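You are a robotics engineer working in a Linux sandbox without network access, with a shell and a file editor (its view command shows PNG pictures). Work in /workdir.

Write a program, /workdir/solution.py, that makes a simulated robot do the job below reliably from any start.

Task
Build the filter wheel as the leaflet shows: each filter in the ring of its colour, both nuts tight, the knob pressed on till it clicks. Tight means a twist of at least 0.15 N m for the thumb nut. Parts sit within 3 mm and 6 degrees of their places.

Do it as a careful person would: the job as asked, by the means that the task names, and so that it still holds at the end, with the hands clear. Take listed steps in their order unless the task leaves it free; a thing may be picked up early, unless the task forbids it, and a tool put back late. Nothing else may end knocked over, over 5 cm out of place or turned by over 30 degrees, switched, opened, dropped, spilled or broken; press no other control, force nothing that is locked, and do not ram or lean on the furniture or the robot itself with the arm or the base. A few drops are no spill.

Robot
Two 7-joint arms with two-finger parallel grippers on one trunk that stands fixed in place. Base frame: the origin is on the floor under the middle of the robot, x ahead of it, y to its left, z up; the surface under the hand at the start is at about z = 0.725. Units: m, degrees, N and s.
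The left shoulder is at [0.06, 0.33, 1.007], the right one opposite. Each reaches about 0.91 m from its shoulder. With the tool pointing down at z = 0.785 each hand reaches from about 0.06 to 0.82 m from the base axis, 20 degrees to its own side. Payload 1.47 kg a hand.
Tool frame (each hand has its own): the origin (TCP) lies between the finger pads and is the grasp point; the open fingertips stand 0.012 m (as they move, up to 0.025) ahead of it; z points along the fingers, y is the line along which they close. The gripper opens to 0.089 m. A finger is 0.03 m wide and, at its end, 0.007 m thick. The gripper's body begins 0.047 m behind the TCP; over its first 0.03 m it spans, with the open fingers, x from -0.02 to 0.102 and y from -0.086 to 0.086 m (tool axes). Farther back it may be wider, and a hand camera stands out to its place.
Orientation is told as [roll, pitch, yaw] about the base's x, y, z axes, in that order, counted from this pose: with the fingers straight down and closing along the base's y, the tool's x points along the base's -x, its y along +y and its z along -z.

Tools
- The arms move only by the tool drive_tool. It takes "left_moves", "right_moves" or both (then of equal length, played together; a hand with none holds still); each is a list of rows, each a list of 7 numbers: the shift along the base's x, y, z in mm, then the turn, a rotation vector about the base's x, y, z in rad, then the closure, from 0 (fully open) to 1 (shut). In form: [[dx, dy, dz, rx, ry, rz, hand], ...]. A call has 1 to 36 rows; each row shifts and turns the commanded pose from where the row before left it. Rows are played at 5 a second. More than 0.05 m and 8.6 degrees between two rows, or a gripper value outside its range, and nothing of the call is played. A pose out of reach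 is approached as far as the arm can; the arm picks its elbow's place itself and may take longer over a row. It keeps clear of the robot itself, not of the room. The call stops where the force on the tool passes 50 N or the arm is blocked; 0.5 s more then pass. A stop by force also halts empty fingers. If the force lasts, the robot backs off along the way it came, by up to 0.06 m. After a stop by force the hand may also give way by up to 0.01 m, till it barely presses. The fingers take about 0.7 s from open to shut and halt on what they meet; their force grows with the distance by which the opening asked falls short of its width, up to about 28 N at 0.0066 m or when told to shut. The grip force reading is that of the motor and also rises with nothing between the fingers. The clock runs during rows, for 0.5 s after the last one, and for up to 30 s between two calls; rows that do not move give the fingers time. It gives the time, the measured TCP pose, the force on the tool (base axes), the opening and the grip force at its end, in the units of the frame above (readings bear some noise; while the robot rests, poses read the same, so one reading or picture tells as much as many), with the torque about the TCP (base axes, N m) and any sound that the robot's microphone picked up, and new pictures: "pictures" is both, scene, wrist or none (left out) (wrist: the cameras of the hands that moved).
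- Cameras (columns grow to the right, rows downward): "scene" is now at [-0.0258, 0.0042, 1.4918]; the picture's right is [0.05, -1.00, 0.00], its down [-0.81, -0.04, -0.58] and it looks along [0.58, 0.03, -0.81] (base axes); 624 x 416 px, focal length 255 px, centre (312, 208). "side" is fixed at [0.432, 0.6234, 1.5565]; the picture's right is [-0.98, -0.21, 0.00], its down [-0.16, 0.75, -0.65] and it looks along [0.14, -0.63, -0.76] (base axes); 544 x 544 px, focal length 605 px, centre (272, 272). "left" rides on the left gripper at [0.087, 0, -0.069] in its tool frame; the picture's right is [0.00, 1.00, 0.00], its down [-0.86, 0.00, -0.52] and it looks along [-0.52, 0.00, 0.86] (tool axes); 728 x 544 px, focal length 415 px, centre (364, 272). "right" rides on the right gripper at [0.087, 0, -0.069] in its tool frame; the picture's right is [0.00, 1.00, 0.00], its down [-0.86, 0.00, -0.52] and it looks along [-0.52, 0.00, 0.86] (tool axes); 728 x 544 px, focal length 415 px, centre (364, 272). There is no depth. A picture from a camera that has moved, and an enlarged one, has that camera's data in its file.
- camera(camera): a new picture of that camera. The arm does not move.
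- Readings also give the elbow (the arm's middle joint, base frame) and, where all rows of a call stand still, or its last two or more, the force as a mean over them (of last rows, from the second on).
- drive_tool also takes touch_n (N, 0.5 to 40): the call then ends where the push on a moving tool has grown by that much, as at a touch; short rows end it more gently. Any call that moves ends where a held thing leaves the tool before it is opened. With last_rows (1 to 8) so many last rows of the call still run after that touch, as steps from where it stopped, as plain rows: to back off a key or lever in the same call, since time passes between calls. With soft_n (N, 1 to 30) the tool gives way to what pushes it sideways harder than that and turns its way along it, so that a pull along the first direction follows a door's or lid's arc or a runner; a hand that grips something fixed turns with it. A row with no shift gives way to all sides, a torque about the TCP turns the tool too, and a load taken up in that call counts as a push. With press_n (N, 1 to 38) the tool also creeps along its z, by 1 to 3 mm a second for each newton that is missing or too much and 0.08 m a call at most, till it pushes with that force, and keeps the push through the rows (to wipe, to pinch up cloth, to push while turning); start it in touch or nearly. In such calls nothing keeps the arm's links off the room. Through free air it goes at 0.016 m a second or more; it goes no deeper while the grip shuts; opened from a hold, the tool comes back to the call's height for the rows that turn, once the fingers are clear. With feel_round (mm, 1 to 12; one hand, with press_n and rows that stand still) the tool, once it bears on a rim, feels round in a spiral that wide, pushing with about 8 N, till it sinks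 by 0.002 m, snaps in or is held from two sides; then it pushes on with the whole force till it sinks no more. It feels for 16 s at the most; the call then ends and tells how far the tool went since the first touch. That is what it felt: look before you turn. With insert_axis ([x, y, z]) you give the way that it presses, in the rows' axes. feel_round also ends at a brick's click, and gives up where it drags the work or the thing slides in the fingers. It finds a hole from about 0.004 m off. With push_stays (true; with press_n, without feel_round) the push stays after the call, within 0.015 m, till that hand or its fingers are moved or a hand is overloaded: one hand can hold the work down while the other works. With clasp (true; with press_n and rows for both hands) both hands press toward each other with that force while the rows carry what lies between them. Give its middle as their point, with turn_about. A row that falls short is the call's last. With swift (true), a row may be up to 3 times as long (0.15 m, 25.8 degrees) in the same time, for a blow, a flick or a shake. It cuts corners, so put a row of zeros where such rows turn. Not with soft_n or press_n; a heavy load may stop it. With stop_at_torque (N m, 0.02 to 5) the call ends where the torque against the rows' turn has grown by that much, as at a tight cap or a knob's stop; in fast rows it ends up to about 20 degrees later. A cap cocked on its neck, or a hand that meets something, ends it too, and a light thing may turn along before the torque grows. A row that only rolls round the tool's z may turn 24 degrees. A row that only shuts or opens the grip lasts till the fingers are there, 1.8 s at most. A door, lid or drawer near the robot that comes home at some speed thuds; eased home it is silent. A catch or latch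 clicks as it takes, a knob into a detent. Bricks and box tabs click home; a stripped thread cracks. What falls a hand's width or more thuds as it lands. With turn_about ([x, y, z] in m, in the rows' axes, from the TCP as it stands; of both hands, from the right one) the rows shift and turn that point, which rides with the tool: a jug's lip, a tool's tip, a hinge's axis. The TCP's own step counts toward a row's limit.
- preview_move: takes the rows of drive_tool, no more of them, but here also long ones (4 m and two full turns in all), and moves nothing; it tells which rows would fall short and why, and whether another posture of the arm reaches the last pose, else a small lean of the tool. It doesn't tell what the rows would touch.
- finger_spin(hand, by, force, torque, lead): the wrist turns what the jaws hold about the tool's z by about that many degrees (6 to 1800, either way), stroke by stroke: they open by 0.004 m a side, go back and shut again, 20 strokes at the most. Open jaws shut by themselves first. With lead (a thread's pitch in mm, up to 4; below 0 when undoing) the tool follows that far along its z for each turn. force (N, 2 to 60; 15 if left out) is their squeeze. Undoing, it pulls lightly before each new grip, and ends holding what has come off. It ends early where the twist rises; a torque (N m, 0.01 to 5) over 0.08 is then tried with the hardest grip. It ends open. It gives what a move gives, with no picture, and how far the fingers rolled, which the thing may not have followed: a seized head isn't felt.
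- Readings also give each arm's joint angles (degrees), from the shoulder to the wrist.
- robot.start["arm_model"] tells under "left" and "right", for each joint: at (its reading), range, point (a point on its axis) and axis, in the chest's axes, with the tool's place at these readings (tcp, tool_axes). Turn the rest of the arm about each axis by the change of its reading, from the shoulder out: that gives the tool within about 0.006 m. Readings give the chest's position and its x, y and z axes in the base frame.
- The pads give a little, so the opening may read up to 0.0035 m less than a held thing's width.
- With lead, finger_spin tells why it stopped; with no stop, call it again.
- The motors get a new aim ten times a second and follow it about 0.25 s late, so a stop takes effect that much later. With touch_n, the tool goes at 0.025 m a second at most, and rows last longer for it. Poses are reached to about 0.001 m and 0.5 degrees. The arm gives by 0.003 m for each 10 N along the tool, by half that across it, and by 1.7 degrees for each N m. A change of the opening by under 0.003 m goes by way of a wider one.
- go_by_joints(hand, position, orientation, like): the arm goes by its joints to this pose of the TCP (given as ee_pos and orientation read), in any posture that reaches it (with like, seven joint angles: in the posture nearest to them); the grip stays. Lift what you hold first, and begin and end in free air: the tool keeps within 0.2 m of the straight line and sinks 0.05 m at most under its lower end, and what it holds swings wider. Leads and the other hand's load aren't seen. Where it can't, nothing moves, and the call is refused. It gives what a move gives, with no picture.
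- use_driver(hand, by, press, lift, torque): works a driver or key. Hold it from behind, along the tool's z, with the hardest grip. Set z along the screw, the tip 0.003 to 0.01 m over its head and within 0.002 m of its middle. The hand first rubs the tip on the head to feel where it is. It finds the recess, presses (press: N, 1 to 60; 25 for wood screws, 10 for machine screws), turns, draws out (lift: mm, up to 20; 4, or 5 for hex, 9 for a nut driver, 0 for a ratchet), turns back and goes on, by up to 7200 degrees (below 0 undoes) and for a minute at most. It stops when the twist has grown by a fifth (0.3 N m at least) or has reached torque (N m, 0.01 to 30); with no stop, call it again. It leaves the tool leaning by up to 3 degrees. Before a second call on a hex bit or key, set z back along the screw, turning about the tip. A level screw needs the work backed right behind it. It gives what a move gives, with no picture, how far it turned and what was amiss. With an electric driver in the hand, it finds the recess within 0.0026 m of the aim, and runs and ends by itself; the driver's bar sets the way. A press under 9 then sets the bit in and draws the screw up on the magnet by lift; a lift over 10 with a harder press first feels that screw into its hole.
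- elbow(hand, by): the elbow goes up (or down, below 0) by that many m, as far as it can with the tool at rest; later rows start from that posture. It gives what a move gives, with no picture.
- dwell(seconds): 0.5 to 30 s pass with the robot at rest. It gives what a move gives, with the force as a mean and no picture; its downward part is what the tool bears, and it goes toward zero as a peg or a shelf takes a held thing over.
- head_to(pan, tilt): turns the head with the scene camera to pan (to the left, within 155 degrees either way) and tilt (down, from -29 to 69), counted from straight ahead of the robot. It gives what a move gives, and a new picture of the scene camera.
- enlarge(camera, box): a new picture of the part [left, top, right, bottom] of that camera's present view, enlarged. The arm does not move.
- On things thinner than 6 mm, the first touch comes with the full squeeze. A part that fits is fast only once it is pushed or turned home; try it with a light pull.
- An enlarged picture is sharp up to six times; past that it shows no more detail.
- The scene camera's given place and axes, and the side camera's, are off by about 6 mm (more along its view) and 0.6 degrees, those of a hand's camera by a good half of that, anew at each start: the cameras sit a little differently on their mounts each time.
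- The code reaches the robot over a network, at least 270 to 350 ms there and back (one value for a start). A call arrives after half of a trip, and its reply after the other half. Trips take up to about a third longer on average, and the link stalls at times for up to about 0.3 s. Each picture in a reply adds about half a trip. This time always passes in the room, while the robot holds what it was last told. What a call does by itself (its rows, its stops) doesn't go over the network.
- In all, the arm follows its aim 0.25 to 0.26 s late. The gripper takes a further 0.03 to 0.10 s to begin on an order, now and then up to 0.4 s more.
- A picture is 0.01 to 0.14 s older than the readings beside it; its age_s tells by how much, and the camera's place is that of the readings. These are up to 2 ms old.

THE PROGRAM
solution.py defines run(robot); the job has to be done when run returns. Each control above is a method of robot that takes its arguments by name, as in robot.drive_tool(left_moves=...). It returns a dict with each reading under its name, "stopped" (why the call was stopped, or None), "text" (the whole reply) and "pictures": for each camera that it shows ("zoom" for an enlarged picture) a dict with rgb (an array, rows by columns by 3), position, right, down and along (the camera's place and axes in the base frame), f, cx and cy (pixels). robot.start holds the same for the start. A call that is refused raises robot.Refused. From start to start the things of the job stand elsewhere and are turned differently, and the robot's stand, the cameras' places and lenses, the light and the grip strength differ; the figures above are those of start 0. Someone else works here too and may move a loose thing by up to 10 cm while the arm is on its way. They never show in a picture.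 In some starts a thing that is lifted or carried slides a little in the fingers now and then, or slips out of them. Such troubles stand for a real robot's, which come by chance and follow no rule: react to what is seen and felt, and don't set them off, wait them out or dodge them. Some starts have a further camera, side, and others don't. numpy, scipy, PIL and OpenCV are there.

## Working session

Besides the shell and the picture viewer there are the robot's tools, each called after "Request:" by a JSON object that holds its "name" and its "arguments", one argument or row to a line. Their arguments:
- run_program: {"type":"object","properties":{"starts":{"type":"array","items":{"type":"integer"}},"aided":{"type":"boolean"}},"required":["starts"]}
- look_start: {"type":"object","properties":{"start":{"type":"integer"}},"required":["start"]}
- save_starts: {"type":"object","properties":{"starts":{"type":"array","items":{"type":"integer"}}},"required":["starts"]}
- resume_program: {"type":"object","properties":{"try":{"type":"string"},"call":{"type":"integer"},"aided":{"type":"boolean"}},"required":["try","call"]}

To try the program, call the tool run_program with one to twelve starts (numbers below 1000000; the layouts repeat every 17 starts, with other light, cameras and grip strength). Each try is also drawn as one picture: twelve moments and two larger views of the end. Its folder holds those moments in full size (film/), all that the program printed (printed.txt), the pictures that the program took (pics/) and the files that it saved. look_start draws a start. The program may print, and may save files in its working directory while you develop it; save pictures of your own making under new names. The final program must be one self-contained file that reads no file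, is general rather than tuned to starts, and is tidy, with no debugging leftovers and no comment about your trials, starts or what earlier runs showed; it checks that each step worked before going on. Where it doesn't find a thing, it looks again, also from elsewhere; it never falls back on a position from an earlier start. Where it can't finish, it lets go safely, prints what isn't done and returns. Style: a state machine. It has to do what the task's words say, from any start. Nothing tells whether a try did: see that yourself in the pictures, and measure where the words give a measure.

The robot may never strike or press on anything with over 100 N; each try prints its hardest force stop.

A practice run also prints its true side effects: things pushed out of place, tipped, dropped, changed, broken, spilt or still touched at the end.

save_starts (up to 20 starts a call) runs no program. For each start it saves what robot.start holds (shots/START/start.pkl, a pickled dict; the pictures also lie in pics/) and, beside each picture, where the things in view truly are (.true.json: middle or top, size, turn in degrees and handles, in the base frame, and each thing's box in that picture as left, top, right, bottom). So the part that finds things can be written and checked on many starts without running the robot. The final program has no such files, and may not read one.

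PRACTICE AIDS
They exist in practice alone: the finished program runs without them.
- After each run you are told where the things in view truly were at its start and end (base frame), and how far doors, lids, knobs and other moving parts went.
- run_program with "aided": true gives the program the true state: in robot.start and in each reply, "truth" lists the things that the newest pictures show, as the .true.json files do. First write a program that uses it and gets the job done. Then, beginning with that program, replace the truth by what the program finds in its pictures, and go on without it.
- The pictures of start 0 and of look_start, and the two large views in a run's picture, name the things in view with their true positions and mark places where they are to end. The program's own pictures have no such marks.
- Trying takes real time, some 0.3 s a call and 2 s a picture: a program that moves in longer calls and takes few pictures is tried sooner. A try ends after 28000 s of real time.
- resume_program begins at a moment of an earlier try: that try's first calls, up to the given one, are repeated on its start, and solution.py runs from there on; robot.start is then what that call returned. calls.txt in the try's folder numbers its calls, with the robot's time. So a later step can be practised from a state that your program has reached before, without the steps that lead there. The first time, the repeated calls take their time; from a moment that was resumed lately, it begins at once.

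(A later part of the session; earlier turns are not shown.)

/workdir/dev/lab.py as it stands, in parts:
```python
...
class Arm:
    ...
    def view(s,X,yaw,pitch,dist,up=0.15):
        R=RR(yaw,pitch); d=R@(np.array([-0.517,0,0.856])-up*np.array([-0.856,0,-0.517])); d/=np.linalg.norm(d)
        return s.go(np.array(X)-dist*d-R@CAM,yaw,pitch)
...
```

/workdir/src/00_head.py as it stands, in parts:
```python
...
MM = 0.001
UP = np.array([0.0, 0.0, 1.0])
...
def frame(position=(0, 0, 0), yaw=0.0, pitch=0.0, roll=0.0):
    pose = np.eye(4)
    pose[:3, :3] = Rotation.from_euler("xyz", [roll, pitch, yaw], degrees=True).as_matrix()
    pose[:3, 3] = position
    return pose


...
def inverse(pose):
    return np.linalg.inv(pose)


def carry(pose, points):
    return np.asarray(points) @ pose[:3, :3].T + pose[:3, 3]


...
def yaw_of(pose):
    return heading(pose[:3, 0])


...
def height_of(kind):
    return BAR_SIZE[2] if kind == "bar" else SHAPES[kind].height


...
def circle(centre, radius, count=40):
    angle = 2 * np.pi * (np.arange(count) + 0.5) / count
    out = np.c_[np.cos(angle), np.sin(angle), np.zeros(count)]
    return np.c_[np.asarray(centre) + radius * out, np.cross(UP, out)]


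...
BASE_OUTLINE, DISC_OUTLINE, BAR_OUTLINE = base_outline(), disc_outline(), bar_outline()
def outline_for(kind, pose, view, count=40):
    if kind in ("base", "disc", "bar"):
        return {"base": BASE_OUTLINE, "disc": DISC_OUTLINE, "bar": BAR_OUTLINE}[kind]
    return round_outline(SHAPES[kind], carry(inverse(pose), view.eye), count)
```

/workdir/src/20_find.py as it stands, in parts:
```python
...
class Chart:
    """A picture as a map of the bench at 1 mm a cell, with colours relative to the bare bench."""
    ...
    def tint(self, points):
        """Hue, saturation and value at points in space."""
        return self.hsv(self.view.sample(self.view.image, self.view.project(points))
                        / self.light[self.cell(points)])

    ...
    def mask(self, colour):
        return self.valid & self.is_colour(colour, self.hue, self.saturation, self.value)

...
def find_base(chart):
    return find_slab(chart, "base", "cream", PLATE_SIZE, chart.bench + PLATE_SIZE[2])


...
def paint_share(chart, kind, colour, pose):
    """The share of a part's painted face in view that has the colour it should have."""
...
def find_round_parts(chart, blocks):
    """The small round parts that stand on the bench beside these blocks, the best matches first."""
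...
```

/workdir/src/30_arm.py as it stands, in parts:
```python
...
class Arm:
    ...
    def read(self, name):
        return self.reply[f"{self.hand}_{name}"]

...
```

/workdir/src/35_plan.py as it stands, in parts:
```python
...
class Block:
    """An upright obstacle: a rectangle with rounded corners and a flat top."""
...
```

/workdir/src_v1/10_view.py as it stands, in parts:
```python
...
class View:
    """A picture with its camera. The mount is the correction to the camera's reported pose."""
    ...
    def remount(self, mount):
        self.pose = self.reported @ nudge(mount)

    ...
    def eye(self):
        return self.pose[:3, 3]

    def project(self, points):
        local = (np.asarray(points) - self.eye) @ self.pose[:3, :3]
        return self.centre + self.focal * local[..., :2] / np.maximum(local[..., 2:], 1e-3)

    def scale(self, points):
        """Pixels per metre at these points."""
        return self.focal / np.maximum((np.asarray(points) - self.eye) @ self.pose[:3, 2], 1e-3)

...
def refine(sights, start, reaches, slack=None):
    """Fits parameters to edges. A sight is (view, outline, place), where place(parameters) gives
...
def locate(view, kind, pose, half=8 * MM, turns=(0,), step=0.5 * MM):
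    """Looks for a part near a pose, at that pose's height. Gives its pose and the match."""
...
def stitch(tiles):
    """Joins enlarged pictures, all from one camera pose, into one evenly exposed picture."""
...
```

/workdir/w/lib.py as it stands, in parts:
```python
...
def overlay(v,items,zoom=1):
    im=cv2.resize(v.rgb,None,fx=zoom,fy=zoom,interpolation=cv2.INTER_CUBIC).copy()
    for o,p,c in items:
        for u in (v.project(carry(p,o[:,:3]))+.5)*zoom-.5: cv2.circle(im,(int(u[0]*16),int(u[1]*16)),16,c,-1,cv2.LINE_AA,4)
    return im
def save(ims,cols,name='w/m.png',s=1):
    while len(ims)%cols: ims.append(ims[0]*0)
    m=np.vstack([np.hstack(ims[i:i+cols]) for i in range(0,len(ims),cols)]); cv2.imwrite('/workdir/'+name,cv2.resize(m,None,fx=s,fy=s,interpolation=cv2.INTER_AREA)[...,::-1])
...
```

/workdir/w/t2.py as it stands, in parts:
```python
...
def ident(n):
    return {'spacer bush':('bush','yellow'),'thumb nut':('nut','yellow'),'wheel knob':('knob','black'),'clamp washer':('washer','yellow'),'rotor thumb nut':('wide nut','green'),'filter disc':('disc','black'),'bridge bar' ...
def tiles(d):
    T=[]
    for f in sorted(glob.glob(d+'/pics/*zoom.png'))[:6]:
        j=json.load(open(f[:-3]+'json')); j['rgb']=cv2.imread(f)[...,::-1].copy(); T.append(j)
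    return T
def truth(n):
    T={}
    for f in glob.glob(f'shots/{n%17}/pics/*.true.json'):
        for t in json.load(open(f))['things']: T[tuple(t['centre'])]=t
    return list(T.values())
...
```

```bash
cd /workdir; grep -v "inspect\|lump" runs/020_start7/printed.txt | cut -c1-200 | sed -n '150,300p' | grep -v "^  disc\|unfold"; echo ------; grep -v "inspect\|lump" runs/020_start5/printed.txt | grep -v "^  disc\|unfold" | cut -c1-170 | head -110
```

```text
approach: the yellow filter is not where it was
RECOVER at [0.71, -0.09, 0.79] 37.8 [-0.6, 0.2, 0.0] 1010.2
survey: missing [] least 0.5899999737739563
  found [720.38, -93.32, 725.93] lean 0.0 0.7599999904632568
== yellow filter right 2.01 tilt 0.0  1045.0
 grip 23.9 [-1.58, 0.82, 0.13] 0.6399999856948853
DROP yellow filter at [0.71, -0.07, 0.85] tilt 45
insert: dropped on purpose
RECOVER at [0.7, -0.07, 0.85] 31.7 [0.1, 0.6, -0.1] 1072.4
survey: missing [('filter', 'yellow')] least 0.6000000238418579
  found [723.72, -73.11, 742.48] lean 178.5 0.6800000071525574
== yellow filter left 12.7 tilt 19.69 ('staged at', [0.549, -0.107, 0.739], 'lean', 98, 'hand', 62) 1104.6
 grip 23.6 [-0.09, 0.0, 0.53]
 staged 0.57 [-0.07, 1.02, 0.57] [26.3, 73.4, 43.7, 97.7, 39.2, -73.5, -45.7]
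  found [543.97, -104.38, 734.16] lean 70.21 0.6499999761581421
== yellow filter right 4.16 tilt 10.28 ('staged at', [0.54, -0.1, 0.725], 'lean', 0, 'hand', 60) 1180.4
 grip 23.8 [0.38, 0.0, -0.04]
 staged -0.09 [0.07, 0.21, -0.09] [83.0, 80.8, -59.2, 141.1, -6.3, -73.1, 69.2]
  found [541.21, -99.8, 725.96] lean 0.0 0.7400000095367432
== yellow filter left 1.1 tilt 0.0  1227.5
 grip 24.0 [0.31, -0.38, 1.73] 0.6399999856948853
 insert 0 slid [0.26, -0.2, 0.0] 0.5699999928474426
   off [-0.29, -1.77, 13.44] short -0.46 [-0.7, 0.9, 1.7]
 verify [-0.27, 0.33] -0.0 0.6800000071525574
== bridge bar left 2.67 tilt 0.0  1281.7
 seen [3.21, 7.84] 0.4099999964237213
 grip 32.0 [3.78, -0.29, -0.02] 0.49000000953674316
 insert 0 slid [0.2, -0.01, 0.0] 0.6299999952316284
   off [-0.53, -1.18, 30.02] short -0.08 [0.2, 0.1, 0.7]
 verify [0.38, 0.87] -0.03 0.5
== left thumb nut left 0.13 tilt 0.0  1303.5
 seen [-0.0, 6.98] 0.7200000286102295
 grip 25.6 [0.44, -0.3, 1.03] 0.6700000166893005
DROP left thumb nut at [0.59, 0.19, 0.87] tilt 55
   [524 drive_tool] {'heard': 'thud'}
insert: dropped on purpose
RECOVER at [0.59, 0.19, 0.87] 33.4 [-0.4, 0.0, -1.2] 1322.0
survey: missing [('nut', 'yellow')] least 0.6899999976158142
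  found [738.65, 69.34, 741.11] lean 176.33 0.7099999785423279
== left thumb nut left 12.25 tilt 18.32 ('staged at', [0.551, -0.108, 0.739], 'lean', 98, 'hand', 62) 1381.2
 grip 24.5 [0.25, 0.0, 0.44]
 staged 1.82 [0.09, 0.46, 1.82] [24.4, 75.0, 46.7, 97.5, 37.7, -74.8, -48.2]
  found [548.28, -110.53, 737.87] lean 90.13 0.5600000023841858
== left thumb nut right 5.04 tilt 15.13 ('staged at', [0.548, -0.111, 0.727], 'lean', 16, 'hand', 59) 1447.7
 grip 25.8 [0.16, 0.0, -0.51]
 staged 0.4 [0.19, -0.24, 0.4] [71.3, 68.5, -51.2, 140.2, -9.6, -72.0, 52.8]
  found [547.61, -111.48, 725.7] lean 0.0 0.7900000214576721
== left thumb nut left 0.12 tilt 0.0  1493.8
 grip 26.1 [1.1, -0.3, 0.58] 0.699999988079071
 insert 0 slid [0.18, 0.48, -0.0] 0.6200000047683716
   off [1.11, -1.67, 18.43] short 6.83 [0.8, -0.2, -0.8]
 spin 4.33 1080.0 
 spin 2.53 900.0 
   [596 finger_spin] STOP the twist at the wrist rose to the torque asked for
 spin 2.63 229.0 the twist at the wrist rose to the torqu
 verify [-0.54, 0.09] 0.0 0.7099999785423279
survey: missing [] least 0.6899999976158142
== right thumb nut right 3.45 tilt 5.0 ('staged at', [0.53, -0.09, 0.725], 'lean', 0, 'hand', 5) 1696.7
 seen [10.43, 3.53] 0.699999988079071
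 grip 25.3 [0.86, 0.57, -0.07] 0.6000000238418579
   [616 drive_tool] STOP stopped in row 9 (right hand): the held thing left the tool; the commanded pose is now the measured one
stage: the right arm was stopped: stopped in row 9 (right hand): the held thing left the tool; the commanded pose is now the measured one
RECOVER at [0.59, -0.06, 0.82] 0.0 [-0.2, -0.2, -1.4] 1724.6
survey: missing [] least 0.4099999964237213
  found [719.86, 8.38, 737.63] lean 91.6 0.6100000143051147
== right thumb nut right 7.99 tilt 31.62 ('staged at', [0.562, -0.112, 0.728], 'lean', 16, 'hand', 44) 1777.5
 grip 26.3 [-0.15, 0.0, -0.19]
 staged 0.69 [0.27, -0.38, 0.69] [3.9, 52.8, 6.8, 79.0, 29.9, 78.5, 40.3]
  found [563.69, -112.26, 725.8] lean 0.0 0.7799999713897705
== right thumb nut right 0.11 tilt 0.0  1826.4
 grip 26.2 [0.13, 0.67, -1.12] 0.6700000166893005
 insert 0 slid [-0.2, -0.13, -0.0] 0.7200000286102295
   off [0.55, 2.77, 18.38] short 6.48 [-0.4, 0.6, 0.5]
 spin 3.98 1080.0 
 spin 1.38 900.0 
   [666 finger_spin] STOP the twist at the wrist rose to the torque asked for
 spin 0.98 229.0 the twist at the wrist rose to the torqu
 verify [-0.16, 0.29] -0.0 0.7900000214576721
== knob left 0.1 tilt 0.0  2014.3
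 seen [-3.05, -1.84] 0.6899999976158142
 grip 31.2 [1.06, -0.33, -0.18] 0.5299999713897705
 insert 0 slid [-0.02, -0.01, -0.0] 0.5199999809265137
   [681 drive_tool] {'heard': 'snap'}
   off [0.04, -1.27, 20.25] short -0.35 [-0.7, -0.3, -1.0]
 press 12 -0.35 [-0.7, -0.3, -1.0] snap
 press 20 -0.35 [-0.7, -0.3, -1.0] snap
 press 30 -0.35 [-0.7, -0.3, -1.0] snap
 verify [-0.32, 0.35] -0.0 0.6399999856948853
The filter wheel is built.
------
left [-0.79, -0.59, -6.27] [-0.36, 0.12, -0.1] [634.93, -29.83, 737.2] -0.03 0.74
  MISS [-2.3, 3.7, -1.4] [0.25, 0.5, 1.05] [0.1, 0.4, -17.9] [107.2, 48.4, -160.2, 139.7, 14.3, 87.1, 102.0] 308.49 120.0 []
  MISS [1.66, -0.66, -4.1] [0.59, 0.03, 0.87] [0.0, 0.2, 82.4] [32.0, 39.3, 2.5, 77.8, -1.9, 63.1, 132.5] 73.53 -131.45 []
right [3.83, 0.92, 6.33] [-0.49, 0.52, 0.03] [635.96, -29.2, 735.89] -0.06 0.71
survey: missing [('knob', 'black')] least 0.5799999833106995
== spacer bush right 0.41 tilt 0.0  83.7
 seen [2.45, -1.06] 0.8500000238418579
 grip 24.5 [2.3, 0.51, -0.56] 0.6100000143051147
 insert 0 slid [0.01, 0.02, 0.0] 0.5600000023841858
   off [1.08, 0.25, 73.89] short -0.31 [0.9, -0.6, 0.2]
 verify [-0.22, 0.39] -0.0 0.5699999928474426
== filter disc left 0.08 tilt 0.0  123.8
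 seen [0.67, -3.14] 0.7099999785423279
 grip 27.6 [-0.34, -0.47, 0.59] 0.6299999952316284
DROP filter disc at [0.61, 0.12, 0.88] tilt 0
   [79 drive_tool] {'heard': 'thud'}
insert: dropped on purpose
RECOVER at [0.61, 0.12, 0.88] 35.3 [0.0, 0.0, -0.3] 151.7
survey: missing [('knob', 'black')] least 0.5799999833106995
  found [615.3, 124.19, 728.12] lean 5.66 0.5400000214576721
== filter disc left 3.21 tilt 0.68 ('staged at', [0.39, 0.09, 0.725], 'lean', 0, 'hand', 5) 186.9
 grip 27.6 [0.12, 0.0, -0.13]
 staged -0.69 [0.16, 0.51, -0.69] [47.1, 14.1, -10.8, 136.9, 4.7, 34.3, -2.0]
  found [392.54, 89.55, 724.7] lean 0.0 0.7599999904632568
== filter disc right 0.04 tilt 0.0  235.6
 grip 27.9 [0.7, 0.59, 0.18] 0.6499999761581421
 insert 0 slid [-0.0, -0.01, -0.0] 0.6299999952316284
   off [2.55, 0.52, 60.89] short -0.11 [-0.1, -1.6, 0.0]
 verify [-0.13, 0.28] -0.12 0.6700000166893005
== blue filter right 0.48 tilt 0.0  277.6
 seen [3.78, 1.07] 0.699999988079071
 grip 23.6 [2.05, 0.55, -0.5] 0.6100000143051147
 insert 0 slid [-0.08, -0.03, 0.0] 0.5400000214576721
   off [0.27, -0.59, 13.08] short -0.42 [-0.1, -0.1, 0.5]
 verify [0.17, 0.48] 0.0 0.5699999928474426
== green filter right 0.51 tilt 0.0  302.1
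 seen [-0.67, -0.26] 0.7200000286102295
 grip 24.2 [0.58, 0.5, -0.99] 0.6399999856948853
DROP green filter at [0.71, -0.14, 0.8] tilt 0
insert: dropped on purpose
RECOVER at [0.71, -0.14, 0.8] 31.5 [0.4, 0.7, -1.3] 317.2
survey: missing [('filter', 'green'), ('knob', 'black')] least 0.5799999833106995
  found [710.13, -180.18, 735.77] lean 87.46 0.6200000047683716
== green filter right 8.4 tilt 2.55 ('staged at', [0.462, -0.209, 0.736], 'lean', 90, 'hand', 0) 353.5
 grip 24.0 [0.2, 0.0, 0.6]
 staged -0.21 [0.21, 0.08, -0.21] [-12.9, 18.8, 28.6, 136.6, -18.6, 28.1, -19.2]
  found [466.07, -213.21, 735.93] lean 89.6 0.6800000071525574
== green filter right 5.13 tilt 14.61 ('staged at', [0.469, -0.203, 0.729], 'lean', 16, 'hand', 59) 403.2
 grip 23.2 [-1.22, 0.0, -0.48]
 staged 0.52 [0.76, 0.71, 0.52] [-78.1, 61.5, 64.6, 145.6, 23.2, 12.5, -123.9]
  found [470.89, -204.98, 724.72] lean 0.0 0.7699999809265137
== green filter right 0.45 tilt 0.0  457.4
 grip 23.9 [3.15, 0.46, -0.7] 0.6000000238418579
 insert 0 slid [0.32, -0.09, 0.0] 0.550000011920929
   off [-1.03, 0.79, 13.73] short 3.23 [-0.8, -0.3, 0.2]
 insert 1 slid [0.34, -0.1, 0.0] 0.5400000214576721
   off [1.15, 0.42, 10.81] short 0.11 [-0.4, -0.4, 2.0]
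 verify [0.02, -0.16] 0.0 0.6200000047683716
== teal filter right 1.11 tilt 0.0  495.4
 seen [1.4, 0.91] 0.6899999976158142
 grip 23.9 [1.99, 0.45, -1.27] 0.6200000047683716
DROP teal filter at [0.6, -0.12, 0.8] tilt -30
insert: dropped on purpose
RECOVER at [0.61, -0.12, 0.8] 32.3 [0.9, 0.2, -0.5] 513.5
  MISS [4.7, -2.4, 1.4] [0.25, -0.5, 1.05] [0.0, 0.2, 160.5] [-10.6, -47.7, -20.2, 138.9, -14.8, 86.9, -4.3] 308.49 22.25 []
survey: missing [('filter', 'teal'), ('knob', 'black')] least 0.5899999737739563
  found [542.72, -163.25, 740.79] lean 177.47 0.6700000166893005
== teal filter right 15.41 tilt 17.81 ('staged at', [0.467, -0.211, 0.741], 'lean', 98, 'hand', 62) 577.5
grip: the fingers met something at the teal filter
RECOVER at [0.55, -0.16, 0.77] 37.7 [-0.5, -0.3, 1.2] 604.5
survey: missing [('filter', 'teal'), ('knob', 'black')] least 0.5899999737739563
  found [542.5, -162.76, 741.18] lean 175.18 0.6600000262260437
== teal filter right 12.2 tilt 15.65 ('staged at', [0.467, -0.211, 0.738], 'lean', 98, 'hand', 62) 639.1
 grip 23.4 [0.3, 0.0, -0.06]
 staged 0.97 [0.89, 1.08, 0.97] [-12.4, 54.5, -8.9, 122.2, -93.5, -69.7, 3.1]
  found [466.99, -213.5, 736.51] lean 89.55 0.6399999856948853
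== teal filter right 5.24 tilt 14.64 ('staged at', [0.469, -0.203, 0.729], 'lean', 16, 'hand', 59) 698.0
 grip 23.4 [-0.06, 0.0, -0.14]
 staged 0.23 [-0.78, -0.51, 0.23] [-18.1, 25.3, 10.5, 139.4, 85.7, 54.1, -161.5]
  found [468.38, -205.3, 725.4] lean 0.0 0.7699999809265137
== teal filter right 1.11 tilt 0.0  755.3
 grip 23.3 [0.83, 0.56, -1.07] 0.6100000143051147
 insert 0 slid [-0.25, -0.06, -0.0] 0.5400000214576721
   off [0.49, 1.39, 13.1] short -0.1 [-0.5, 0.9, 0.4]
 verify [-0.57, -0.15] 0.0 0.5799999833106995
== purple filter right 0.7 tilt 0.0  794.2
 seen [-0.45, 1.51] 0.7099999785423279
 grip 24.0 [1.34, 0.58, -0.11] 0.6100000143051147
  MISS [0.27, 2.87, 3.12] [0.61, -0.06, 0.8] [0.2, 0.5, 170.3] [31.6, 37.7, -6.1, 92.3, 4.3, 49.9, 33.7] 117.19 -35.9 []
 insert 0 slid [0.05, 0.02, -0.0] 0.6399999856948853
   off [1.27, 0.04, 11.82] short -0.78 [-0.1, 0.0, 1.0]
 verify [-0.27, 0.47] 0.0 0.6100000143051147
== orange filter left 3.93 tilt 15.0 ('staged at', [0.54, 0.12, 0.725], 'lean', 0, 'hand', 15) 816.2
 seen [-3.55, -3.77] 0.6600000262260437
 grip 24.1 [-1.03, -0.46, 1.25] 0.6399999856948853
 staged 2.41 [1.2, -0.33, 0.91] [11.7, 24.9, 10.4, 130.6, -5.2, 10.3, -9.0]
== orange filter left 0.38 tilt 0.0  848.8
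 seen [-0.61, -0.88] 0.7200000286102295
 grip 24.1 [0.43, -0.48, 1.77] 0.6499999761581421
 insert 0 slid [-0.59, 0.12, -0.0] 0.5799999833106995
   off [0.52, 0.74, 15.48] short -0.32 [-0.6, 0.3, 3.4]
 verify [-0.25, -0.13] 0.0 0.550000011920929
== white filter right 3.59 tilt 15.0 ('staged at', [0.5, -0.04, 0.725], 'lean', 0, 'hand', 15) 868.9
approach: the white filter is not where it was
RECOVER at [0.8, -0.29, 0.79] 37.8 [-1.0, -0.3, -0.6] 885.8
survey: missing [('knob', 'black')] least 0.5899999737739563
  MISS [0.6, 2.7, 3.4] [0.25, 0.5, 1.05] [-0.2, 0.1, -25.9] [24.6, -63.9, -36.5, 136.2, -32.7, 100.7, 153.9] 308.49 112.1 []
  MISS [-0.4, 0.9, 4.1] [0.25, 0.5, 1.05] [-0.2, 0.3, -26.1] [106.7, 48.4, -159.8, 138.6, 14.7, 88.2, 93.8] 308.49 112.22 []
  MISS [-4.6, 0.3, -2.0] [0.25, 0.5, 1.05] [-0.2, -0.2, -27.9] [-9.4, -50.1, -21.5, 140.2, -16.0, 88.0, 129.2] 308.49 110.31 []
search: the white filter is nowhere to be seen
```

```bash
cd /workdir; grep -n "white filter right" -A 22 runs/020_start5/printed.txt | cut -c1-200; grep -n "" runs/020_start5/calls.txt | awk -F: '{print $2 ":" $3}' | grep -n "88[0-9]\.\|87[0-9]\." | head -20 | cut -c1-200; cat w/lib.py | head -40; cat w/mont.py
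```

```text
147:== white filter right 3.59 tilt 15.0 ('staged at', [0.5, -0.04, 0.725], 'lean', 0, 'hand', 15) 868.9
148-  unfold right [-1.5, -51.9, -25.4, 139.1, -19.7, 89.8, 59.6]
149-approach: the white filter is not where it was
150-RECOVER at [0.8, -0.29, 0.79] 37.8 [-1.0, -0.3, -0.6] 885.8
151-survey: missing [('knob', 'black')] least 0.5899999737739563
152-  unfold right [-14.9, -47.8, -17.7, 139.8, -13.1, 86.6, 23.6]
153-  inspect 11 right [0.81, -0.3]
154-  lump [751.81, -281.11, 798.05] 205 [746.06, -288.64, 799.88] axis [0.71, 0.1, 0.7] 0.14000000059604645
155-  lump [835.81, -227.11, 771.05] 307 [837.63, -224.24, 765.37] axis [0.37, -0.9, -0.21] 0.23000000417232513
156-  lump [835.81, -224.11, 804.05] 265 [841.44, -216.05, 809.23] axis [-0.16, -0.98, 0.09] 0.20000000298023224
157-  lump [772.81, -203.11, 822.05] 536 [774.26, -196.8, 822.66] axis [-0.76, 0.0, -0.64] 0.3100000023841858
158-  inspect 12 right [0.83, -0.14]
159-  lump [887.0, -119.5, 828.05] 239 [887.44, -117.2, 826.16] axis [-0.56, 0.03, -0.83] 0.25
160-  lump [821.0, -71.5, 813.05] 334 [819.23, -71.81, 816.57] axis [0.99, -0.0, -0.11] 0.1899999976158142
161-  lump [836.0, -230.5, 747.05] 79 [841.42, -225.78, 742.71] axis [-0.87, -0.0, -0.49] 0.27000001072883606
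162-  lump [788.0, -56.5, 822.05] 326 [777.47, -55.69, 811.71] axis [0.96, -0.2, 0.2] 0.20999999344348907
163-  inspect 13 right [0.7, -0.11]
164-  lump [611.0, -105.0, 828.05] 270 [615.26, -92.52, 825.97] axis [0.31, -0.94, -0.13] 0.10999999940395355
165-  lump [593.0, -126.0, 828.05] 228 [608.02, -122.8, 820.14] axis [-0.99, -0.09, -0.08] 0.12999999523162842
166-  lump [806.0, -174.0, 828.05] 90 [820.94, -170.82, 822.95] axis [-0.96, -0.0, -0.26] 0.20000000298023224
167-  lump [800.0, -30.0, 777.05] 496 [803.78, -14.78, 782.81] axis [0.03, -1.0, -0.02] 0.18000000715255737
168-  inspect 14 right [0.58, -0.11]
169-  lump [566.0, -137.0, 828.05] 29 [566.02, -140.34, 825.86] axis [0.76, 0.48, 0.44] 0.14000000059604645
366:366 876.0 s drive_tool:
367:367 877.2 s drive_tool:
368:368 880.1 s go_by_joints:
369:369 884.0 s drive_tool:
370:370 885.8 s drive_tool:
371:371 886.1 s camera:
372:372 887.8 s drive_tool:
995:995 3879.7 s drive_tool:
996:996 3880.1 s camera:
997:997 3884.9 s drive_tool:
998:998 3885.3 s camera:
1203:1203 4870.1 s drive_tool:
1204:1204 4870.5 s camera:
1412:1412 5873.9 s drive_tool:
1413:1413 5874.3 s camera:
1824:1824 7871.7 s drive_tool:
1825:1825 7872.1 s camera:
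1826:1826 7876.9 s drive_tool:
1827:1827 7877.3 s camera:
import sys,pickle,json,glob,time,collections
exec(''.join(open(f).read() for f in sorted(glob.glob('/workdir/src/[0-4]*.py'))))
np.set_printoptions(precision=2,suppress=True,linewidth=170)
def V(p,mount=None):
    v=View(p,mount)
    if 'clear' in p: v.clear*=p['clear']
    return v
def overlay(v,items,zoom=1):
    im=cv2.resize(v.rgb,None,fx=zoom,fy=zoom,interpolation=cv2.INTER_CUBIC).copy()
    for o,p,c in items:
        for u in (v.project(carry(p,o[:,:3]))+.5)*zoom-.5: cv2.circle(im,(int(u[0]*16),int(u[1]*16)),16,c,-1,cv2.LINE_AA,4)
    return im
def save(ims,cols,name='w/m.png',s=1):
    while len(ims)%cols: ims.append(ims[0]*0)
    m=np.vstack([np.hstack(ims[i:i+cols]) for i in range(0,len(ims),cols)]); cv2.imwrite('/workdir/'+name,cv2.resize(m,None,fx=s,fy=s,interpolation=cv2.INTER_AREA)[...,::-1])
SETS=sorted(glob.glob('/workdir/runs/01[23]_start*/S.pkl'))
import sys
from PIL import Image, ImageDraw
out=sys.argv[1]; cols=int(sys.argv[2]); sc=float(sys.argv[3]); fs=sys.argv[4:]
ims=[Image.open(f).convert('RGB') for f in fs]
w=int(max(i.width for i in ims)*sc); h=int(max(i.height for i in ims)*sc)
M=Image.new('RGB',(w*cols,h*((len(ims)+cols-1)//cols)))
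for k,(f,i) in enumerate(zip(fs,ims)):
    i=i.resize((int(i.width*sc),int(i.height*sc)),Image.LANCZOS)
    ImageDraw.Draw(i).text((3,3),'/'.join(f.split('/')[-3:])[-48:],fill=(255,255,0))
    M.paste(i,((k%cols)*w,(k//cols)*h))
M.save(out)
```

```bash
cd /workdir; cat > w/t6.py <<'E'
from lib import *
def load(f):
    d=pickle.load(open(f,'rb')); vs=[]
    for rgb,fo,c,pose,clear in d['views']:
        v=View(dict(rgb=rgb,f=fo,cx=c[0]+.5,cy=c[1]+.5,position=pose[:3,3],right=pose[:3,0],down=pose[:3,1],along=pose[:3,2])); v.clear=v.clear*clear; vs.append(v)
    p=d['place']
    d['charts']=[Chart(v,d['bench'],(p[0]-.22,p[0]+.22,p[1]-.22,p[1]+.22)) for v in vs]
    d['blocks']=[Block(*b) for b in d['blocks']]
    return d
if __name__=='__main__':
    d=load(sys.argv[1]); ims=[]
    for c in d['charts']: ims.append(c.view.rgb)
    for c in d['charts']:
        m=np.zeros((440,440,3),np.uint8); m[...,0]=255*c.mask(d['colour']); m[...,2]=160*c.bare; m[...,1]=np.clip(c.value*120,0,255)*c.valid
        ims.append(cv2.resize(m[::-1,::-1],(728,544)))
    save(ims,3,s=0.75)
    for c in d['charts']:
        print(np.array(c.tint(circle((*d['place'],d['bench']+.018),.0098,8)[:,:3])), c.light[220,220])
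E
cd w; python3 t6.py ../runs/020_start5/insp11.pkl; ls ../runs/020_start5/pics | grep "^371"
```

```text
[[25.15 27.56 25.17 29.6  28.23 14.37 28.48 29.89]
 [ 0.02  0.03  0.04  0.05  0.04  0.03  0.03  0.03]
 [ 1.36  1.43  1.34  1.27  1.45  1.36  1.32  1.22]] [134.75 127.17 116.83]
[[ 34.43  25.86 214.19  77.9  111.43 204.69  36.7   28.45]
 [  0.03   0.04   0.01   0.01   0.01   0.02   0.01   0.04]
 [  1.39   1.44   1.07   0.93   1.12   1.09   1.03   1.21]] [121.49 114.98 106.49]
[[24.56 32.66 31.21 33.44 31.86 34.85 30.71 32.02]
 [ 0.03  0.05  0.04  0.05  0.05  0.04  0.03  0.03]
 [ 1.46  1.51  1.47  1.44  1.51  1.49  1.34  1.29]] [148.28 140.54 129.17]
371_right.json
371_right.png
```

View /workdir/w/m.png

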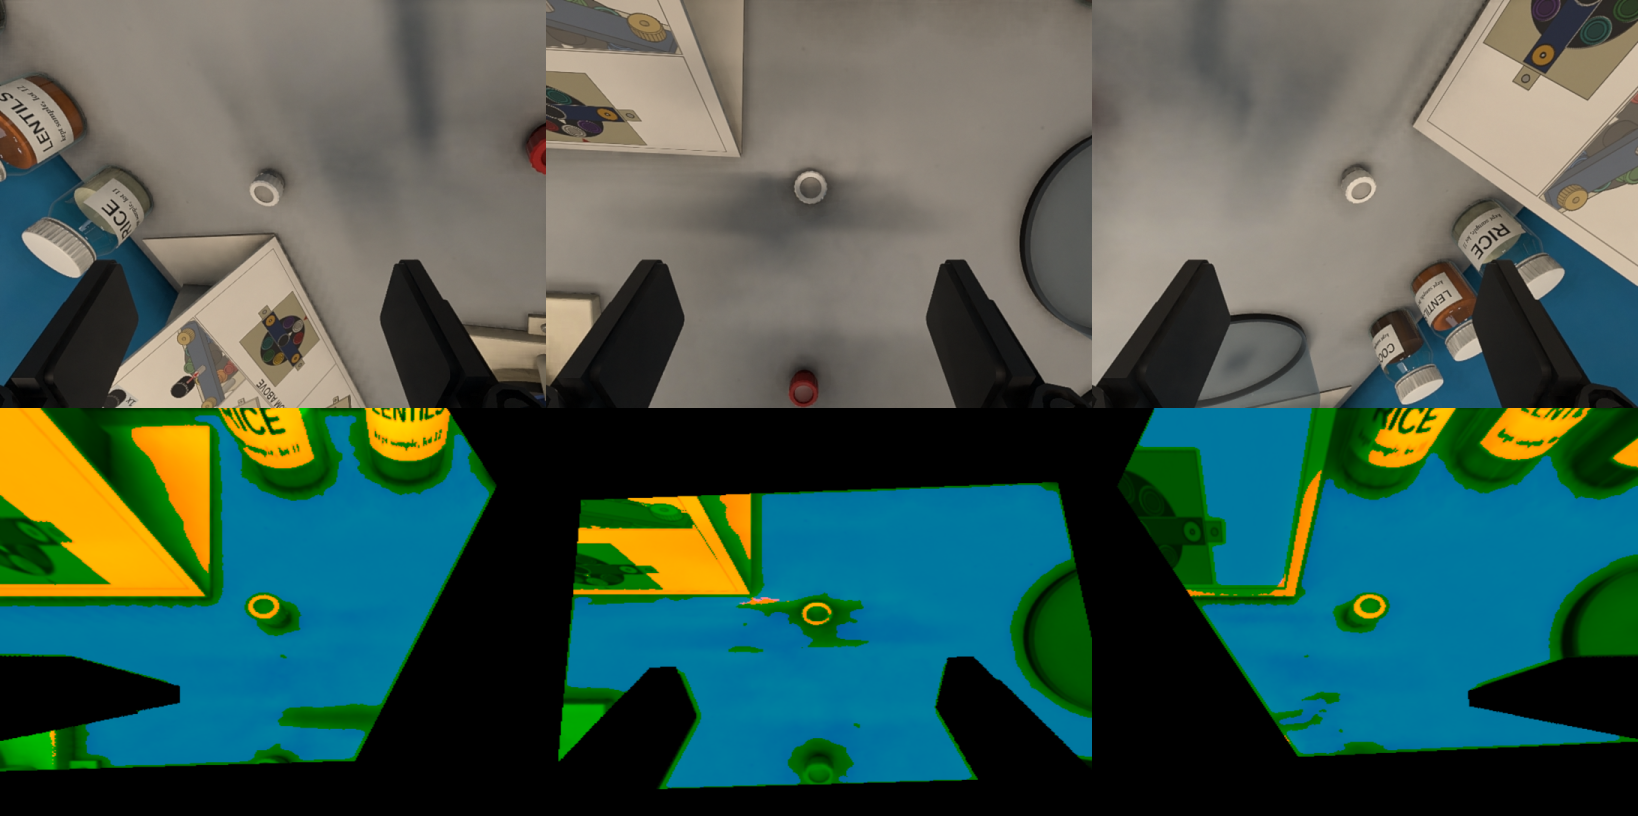

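```bash
cd /workdir/w; cat > t7.py <<'E'
from lib import *
from PIL import Image
def pic(f):
    j=json.load(open(f+'.json')); j=j.get('camera',j); j['rgb']=np.array(Image.open(f+'.png').convert('RGB')); return j
if __name__=='__main__':
    print(open('../runs/020_start5/pics/371_right.json').read()[:600])
E
python3 t7.py
```

```text
{"position": [0.807, -0.4375, 0.8619], "right": [-0.4258, -0.9048, -0.003], "down": [-0.7734, 0.3622, 0.5201], "along": [-0.4695, 0.2238, -0.8541], "f": 414.8, "cx": 364.0, "cy": 272.0, "age_s": 0.017}
```

View /workdir/runs/020_start5/pics/371_right.png

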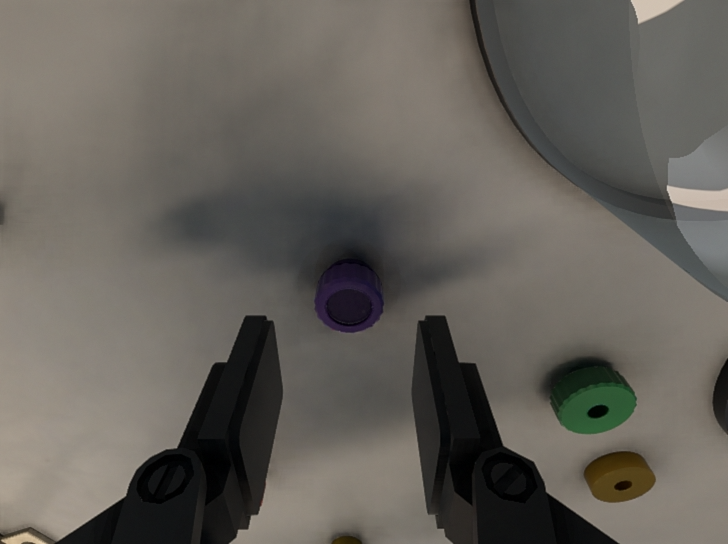

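```bash
cd /workdir/w; python3 - <<'E'
import glob,json,numpy as np
for f in sorted(glob.glob('../runs/020_start5/pics/4[0-4]?_right.json')):
    j=json.load(open(f)); print(f[-14:],j['position'],j['along'],j['f'])
E
```

```text
416_right.json [0.8712, -0.2982, 0.8734] [-0.281, 0.0247, -0.9594] 414.8
431_right.json [0.682, -0.4083, 0.9093] [0.5288, 0.4934, -0.6905] 414.8
434_right.json [0.8288, -0.2932, 0.9771] [-0.123, -0.0063, -0.9924] 414.8
437_right.json [0.6736, -0.1962, 0.9082] [0.5678, -0.4438, -0.6933] 414.8
440_right.json [0.731, -0.2765, 0.9109] [0.4206, 0.5838, -0.6945] 414.8
442_right.json [0.855, -0.1372, 0.9769] [-0.1185, -0.0273, -0.9926] 414.8
444_right.json [0.6816, -0.0707, 0.9091] [0.6389, -0.3305, -0.6947] 414.8
446_right.json [0.6463, -0.2387, 0.9337] [0.216, 0.5719, -0.7914] 414.8
```

```bash
cd /workdir/w; cat > t8.py <<'E'
from t7 import *
v=View(pic('../runs/020_start5/pics/416_right'),np.r_[np.array([3.83, 0.92, 6.33])*MM,np.radians([-0.49, 0.52, 0.03])])
ch=Chart(v,0.724,(0.748,0.868,-.355,-.235))
foot=frame([.808,-.295,.724])
p,m=locate(v,'filter',foot,11*MM); print(p[:3,3],m,paint_share(ch,'filter','white',p))
up=p@frame(.018*UP,roll=180); print(locate(v,'filter',up,5*MM)[1])
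print(np.array(ch.tint(carry(p,circle(.018*UP,.0094,8)[:,:3]))))
save([overlay(v,[(outline_for('filter',p,v),p,(255,0,0))])],1)
E
python3 t8.py
```

```text
[ 0.81 -0.29  0.72] 0.6984361 0.0
0.5474099
[[210.85 213.23  39.04  37.41  36.03 203.25 203.24 207.29]
 [  0.07   0.01   0.     0.03   0.04   0.02   0.05   0.12]
 [  0.77   0.85   0.89   0.93   0.95   0.88   0.81   0.68]]
```

View /workdir/w/m.png

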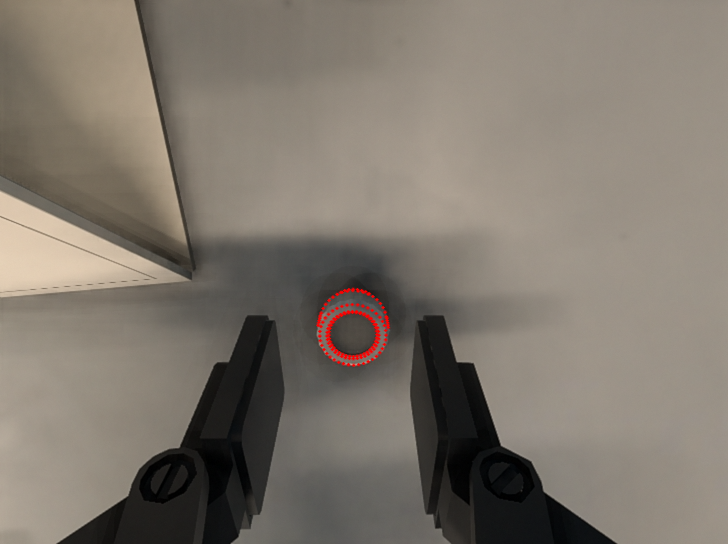

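```bash
cd /workdir/w; grep -n "== bridge bar" -B 12 ../runs/020_start7/printed.txt | cut -c1-160; python3 - <<'E'
import glob,json,numpy as np
for f in sorted(glob.glob('../runs/020_start7/pics/*_right.json')):
    j=json.load(open(f)); p=np.array(j['position'])
    if abs(p[2]-0.862)<0.004 and np.hypot(p[0]-.71,p[1]+.09)<.1: print(f[-14:],j['position'],j['along'],j['f'])
E
cat t2.py; ls ../shots | tr '\n' ' '
```

```text
203-  lump [539.15, -100.73, 738.43] 404 [541.21, -99.8, 725.96] axis [-0.03, 0.0, 1.0] 0.7400000095367432
204-  found [541.21, -99.8, 725.96] lean 0.0 0.7400000095367432
205-== yellow filter left 1.1 tilt 0.0  1227.5
206-  unfold left [-125.5, 47.7, 127.5, 122.3, 144.3, -91.1, -98.8]
207- grip 24.0 [0.31, -0.38, 1.73] 0.6399999856948853
208- insert 0 slid [0.26, -0.2, 0.0] 0.5699999928474426
209-  disc [-0.14, 0.58] 2.04 0.10999999940395355 0.43
210-   off [-0.29, -1.77, 13.44] short -0.46 [-0.7, 0.9, 1.7]
211-  disc [-0.41, 0.21] 2.68 0.47999998927116394 0.54
212- verify [-0.27, 0.33] -0.0 0.6800000071525574
213-  disc [-0.38, 0.3] -0.04 0.41999998688697815 0.64
214-  disc [-0.25, 0.13] -0.05 0.5 0.63
215:== bridge bar left 2.67 tilt 0.0  1281.7
174_right.json [0.7217, -0.0709, 0.8602] [-0.5212, -0.0011, -0.8534] 414.8
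452_right.json [0.7948, -0.1, 0.8619] [-0.5124, 0.0426, -0.8577] 414.8
exec(open('w/lib.py').read())
def ident(n):
    return {'spacer bush':('bush','yellow'),'thumb nut':('nut','yellow'),'wheel knob':('knob','black'),'clamp washer':('washer','yellow'),'rotor thumb nut':('wide nut','green'),'filter disc':('disc','black'),'bridge bar':('bar','blue')}.get(n) or ('filter',n.split()[0])
def tiles(d):
    T=[]
    for f in sorted(glob.glob(d+'/pics/*zoom.png'))[:6]:
        j=json.load(open(f[:-3]+'json')); j['rgb']=cv2.imread(f)[...,::-1].copy(); T.append(j)
    return T
def truth(n):
    T={}
    for f in glob.glob(f'shots/{n%17}/pics/*.true.json'):
        for t in json.load(open(f))['things']: T[tuple(t['centre'])]=t
    return list(T.values())
if __name__=='__main__':
  st=collections.defaultdict(list)
  for d in sum((sorted(glob.glob(a)) for a in sys.argv[1:]),[]):
    n=int(d.split('start')[1]); t0=time.time(); v=stitch(tiles(d)); ch=Chart(v,.725); b=find_base(ch)[0]
    tb=frame([round((b.pose[0,3]-.585)/.05)*.05+.585,round((b.pose[1,3]-.02)/.05)*.05+.02,.737])
    v.pose=tb@inverse(b.pose)@v.pose; ch=Chart(v,.725)
    F=find_round_parts(ch,[])+find_disc(ch)+find_bar(ch); T=truth(n); errs=[]
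    for t in T:
        near=[f for f in F if np.hypot(*(f.pose[:2,3]-t['centre'][:2]))<0.022]
        ok=[f for f in near if (f.kind,f.colour)==ident(t['name'])]
        if ok: st[t['name']].append(ok[0].match); errs.append(np.hypot(*(ok[0].pose[:2,3]-t['centre'][:2])))
        elif t['name'] not in('rotor',): print('MISS',n,t['name'],[(f.kind,f.colour,round(float(f.match),2)) for f in near])
    print(n,round(time.time()-t0,1),'maxerr',round(max(errs)*1e3,1),'false',[(f.kind,f.colour,round(float(f.match),2),f.pose[:2,3].round(2).tolist()) for f in F if all(np.hypot(*(f.pose[:2,3]-t['centre'][:2]))>0.022 for t in T)])
  for k,v in st.items(): print(k,np.percentile(v,[0,50]).round(2),end='; ')
0 1 10 11 12 13 14 15 16 2 3 4 5 6 7 8 9 
```

```bash
cd /workdir/w; cat > t8.py <<'E'
from t7 import *
v=View(pic('../runs/020_start7/pics/452_right'),np.r_[np.array([-0.09, 0.22, 4.55])*MM,np.radians([0.12, -0.16, 0.06])])
ch=Chart(v,0.7246,(0.65,0.77,-.15,-.03))
foot=frame([.712,-.093,.7246]); it=[]
for k in ("filter", "nut", "bush", "washer"):
    p,m=locate(v,k,foot,11*MM); print(k,p[:3,3]*1e3,m,paint_share(ch,k,'yellow',p), locate(v,k,p@frame(height_of(k)*UP,roll=180),5*MM)[1])
    it.append(overlay(v,[(outline_for(k,p,v),p,(255,0,0))],2)[480:800,560:880])
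    if k=='filter': print(np.array(ch.tint(carry(p,circle(.018*UP,.0094,8)[:,:3]))))
save(it+[cv2.resize(v.rgb,(320,320))],5)
E
python3 t8.py
```

```text
filter [721.5 -92.  724.6] 0.71176964 1.0 0.63925725
[[46.14 45.64 45.34 45.67 45.3  46.19 46.38 46.69]
 [ 0.76  0.76  0.74  0.71  0.72  0.68  0.71  0.74]
 [ 1.34  1.42  1.41  1.37  1.33  1.19  1.13  1.23]]
nut [720.  -91.5 724.6] 0.39068028 1.0 0.5435541
bush [718.  -92.  724.6] 0.6249722 1.0 0.66279227
washer [719.5 -92.5 724.6] 0.3877881 0.925 0.48867822
```

View /workdir/w/m.png

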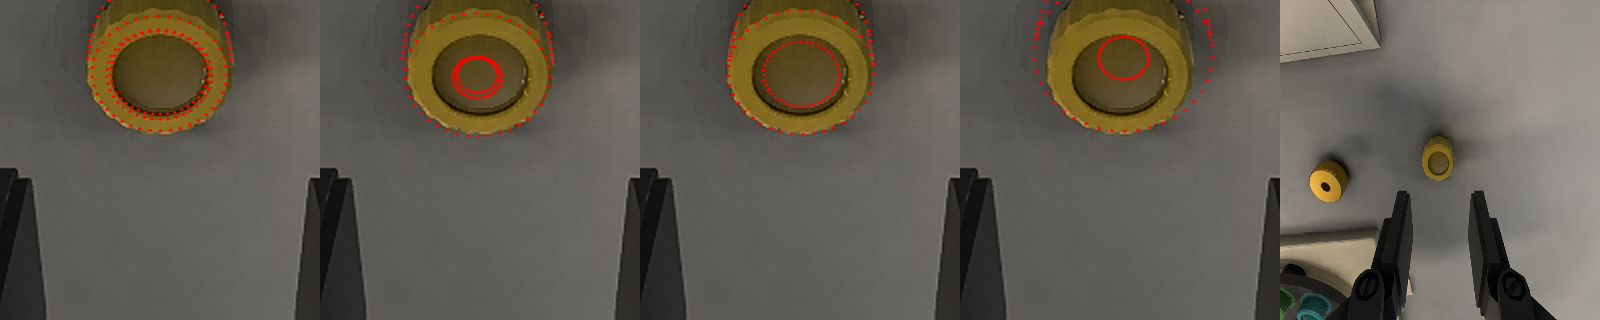

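```bash
cd /workdir; ls -d runs/* | tr '\n' ' '; cat > w/t9.py <<'E'
exec(open('w/t2.py').read().split("if __name__")[0])
for d in sum((sorted(glob.glob(a)) for a in sys.argv[1:]),[]):
    n=int(d.split('start')[1]); v=stitch(tiles(d)); ch=Chart(v,.725); b=find_base(ch)[0]
    tb=frame([round((b.pose[0,3]-.585)/.05)*.05+.58455,round((b.pose[1,3]-.02)/.05)*.05+.0203,.737])
    F=find_round_parts(ch,[]); T=truth(n)
    px=[];tr=[]
    for t in T:
        ok=[f for f in F if np.hypot(*(f.pose[:2,3]-t['centre'][:2]))<0.03 and (f.kind,f.colour)==ident(t['name'])]
        if ok: px.append(v.project(ok[0].pose[:3,3]+.014*UP)); tr.append(t['centre'][:2])
    px=np.array(px); tr=np.array(tr)
    def err():
        r=np.c_[(px-v.centre)/v.focal,np.ones(len(px))]@v.pose[:3,:3].T
        e=np.linalg.norm((v.eye+r*(.739-v.eye[2])/r[:,2:])[:,:2]-tr,axis=1)*1e3
        return '%4.1f/%4.1f'%(np.median(e),e.max())
    out=[err()]
    v.pose=tb@inverse(b.pose)@v.reported; out.append(err())
    for sl in (1,3,):
        pts=carry(b.pose,BASE_OUTLINE[::8,:3]); v.pose=v.reported; p0=v.project(pts); tp=carry(tb,BASE_OUTLINE[::8,:3])
        slack=np.array([5*MM,5*MM,10*MM,.007,.007,.007])*sl
        def e(m): v.remount(m); return np.r_[(v.project(tp)-p0).ravel(),m/slack]
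        m0=least_squares(e,np.zeros(6),x_scale=slack).x
        def place(m): v.remount(m0+m); return tb
        m,share=refine([(v,BASE_OUTLINE,place)],np.zeros(6),(3*MM,2*MM,1.2*MM,1.2*MM),slack/8); v.remount(m0+m); out.append(err())
    print(n,out,np.round((m0+m)[:3]/MM,1),np.degrees((m0+m)[3:]))
E
python3 w/t9.py 'runs/01[48]_start*' 'runs/020_start*' 2>&1 | tail -30
```

```text
runs/002_start0 runs/003_start0 runs/004_start0 runs/005_start0 runs/006_start0 runs/007_start0 runs/008_start0 runs/009_start0 runs/010_start0 runs/011_start13 runs/011_start4 runs/011_start5 runs/012_start0 runs/012_start3 runs/013_start23 runs/013_start25 runs/013_start27 runs/013_start31 runs/014_start0 runs/014_start22 runs/014_start23 runs/015_start0 runs/016_start0 runs/017_start0 runs/018_start1 runs/018_start2 runs/018_start3 runs/018_start4 runs/018_start5 runs/018_start6 runs/019_start5 runs/020_start5 runs/020_start7 0 ['12.2/15.5', ' 2.5/ 6.8', ' 0.8/ 1.7', ' 0.8/ 1.8'] [-1.8 -3.  -7.2] [ 0.38 -0.14 -0.1 ]
22 ['10.5/12.3', ' 1.0/ 2.1', ' 0.6/ 1.7', ' 0.6/ 1.6'] [-3.  -3.1  3.9] [ 0.15 -0.21 -0.22]
23 [' 8.0/10.3', ' 1.6/ 2.2', ' 0.8/ 1.9', ' 0.6/ 1.6'] [ 3.2 -2.2  7.4] [-0.15  0.32 -0.1 ]
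1 [' 9.1/12.2', ' 1.2/ 1.6', ' 0.7/ 1.4', ' 0.8/ 1.5'] [-1.5 -2.2  8. ] [0.29 0.41 0.59]
2 [' 9.8/14.1', ' 3.8/ 6.0', ' 0.7/ 1.1', ' 0.7/ 1.1'] [ 2.3 -3.   3.1] [-0.69 -0.19 -0.1 ]
3 [' 6.7/ 7.2', ' 0.6/ 0.9', ' 0.8/ 1.4', ' 0.8/ 1.4'] [-1.3  0.  -3.2] [-0.29 -0.02  0.08]
4 [' 4.5/ 5.8', ' 2.5/ 4.5', ' 1.0/ 1.9', ' 1.0/ 1.9'] [-0.4 -3.9  8.2] [-0.38 -0.06 -0.04]
5 ['16.7/23.1', ' 2.5/ 4.4', ' 0.8/ 2.0', ' 0.7/ 2.0'] [ 3.6 -0.7 -1.6] [-0.72  0.25 -0.2 ]
6 ['10.4/13.9', ' 3.0/ 6.4', ' 0.8/ 1.2', ' 0.8/ 1.2'] [ 5.4 -7.2 -6. ] [-0.11  0.11  0.21]
5 ['16.7/23.2', ' 2.5/ 4.5', ' 0.7/ 1.9', ' 0.7/ 2.0'] [ 3.7 -0.6 -1.5] [-0.72  0.24 -0.2 ]
7 ['21.0/25.7', ' 8.3/18.2', ' 2.7/ 5.0', ' 4.3/ 9.7'] [-17.6 -42.   -6.3] [-1.79  0.42 -0.22]
```

```bash
cd /workdir; cat > w/t10.py <<'E'
exec(open('w/t2.py').read().split("if __name__")[0])
d='runs/020_start7'; v=stitch(tiles(d)); ch=Chart(v,.725); b=find_base(ch)[0]
print(b.pose[:3,3],yaw_of(b.pose),b.match, v.eye, v.scale(b.pose[:3,3]))
v.rgb=np.uint8(np.clip(v.rgb,0,255))
im=overlay(v,[(BASE_OUTLINE,b.pose,(255,0,0))],3); c=(v.project(b.pose[:3,3])*3).astype(int)
save([im[c[1]-350:c[1]+350,c[0]-500:c[0]+500]],1)
E
python3 w/t10.py
```

```text
[0.57 0.06 0.74] 1.1740239317668417 0.40980923 [-0.02 -0.    1.49] 1241.8353858567389
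```

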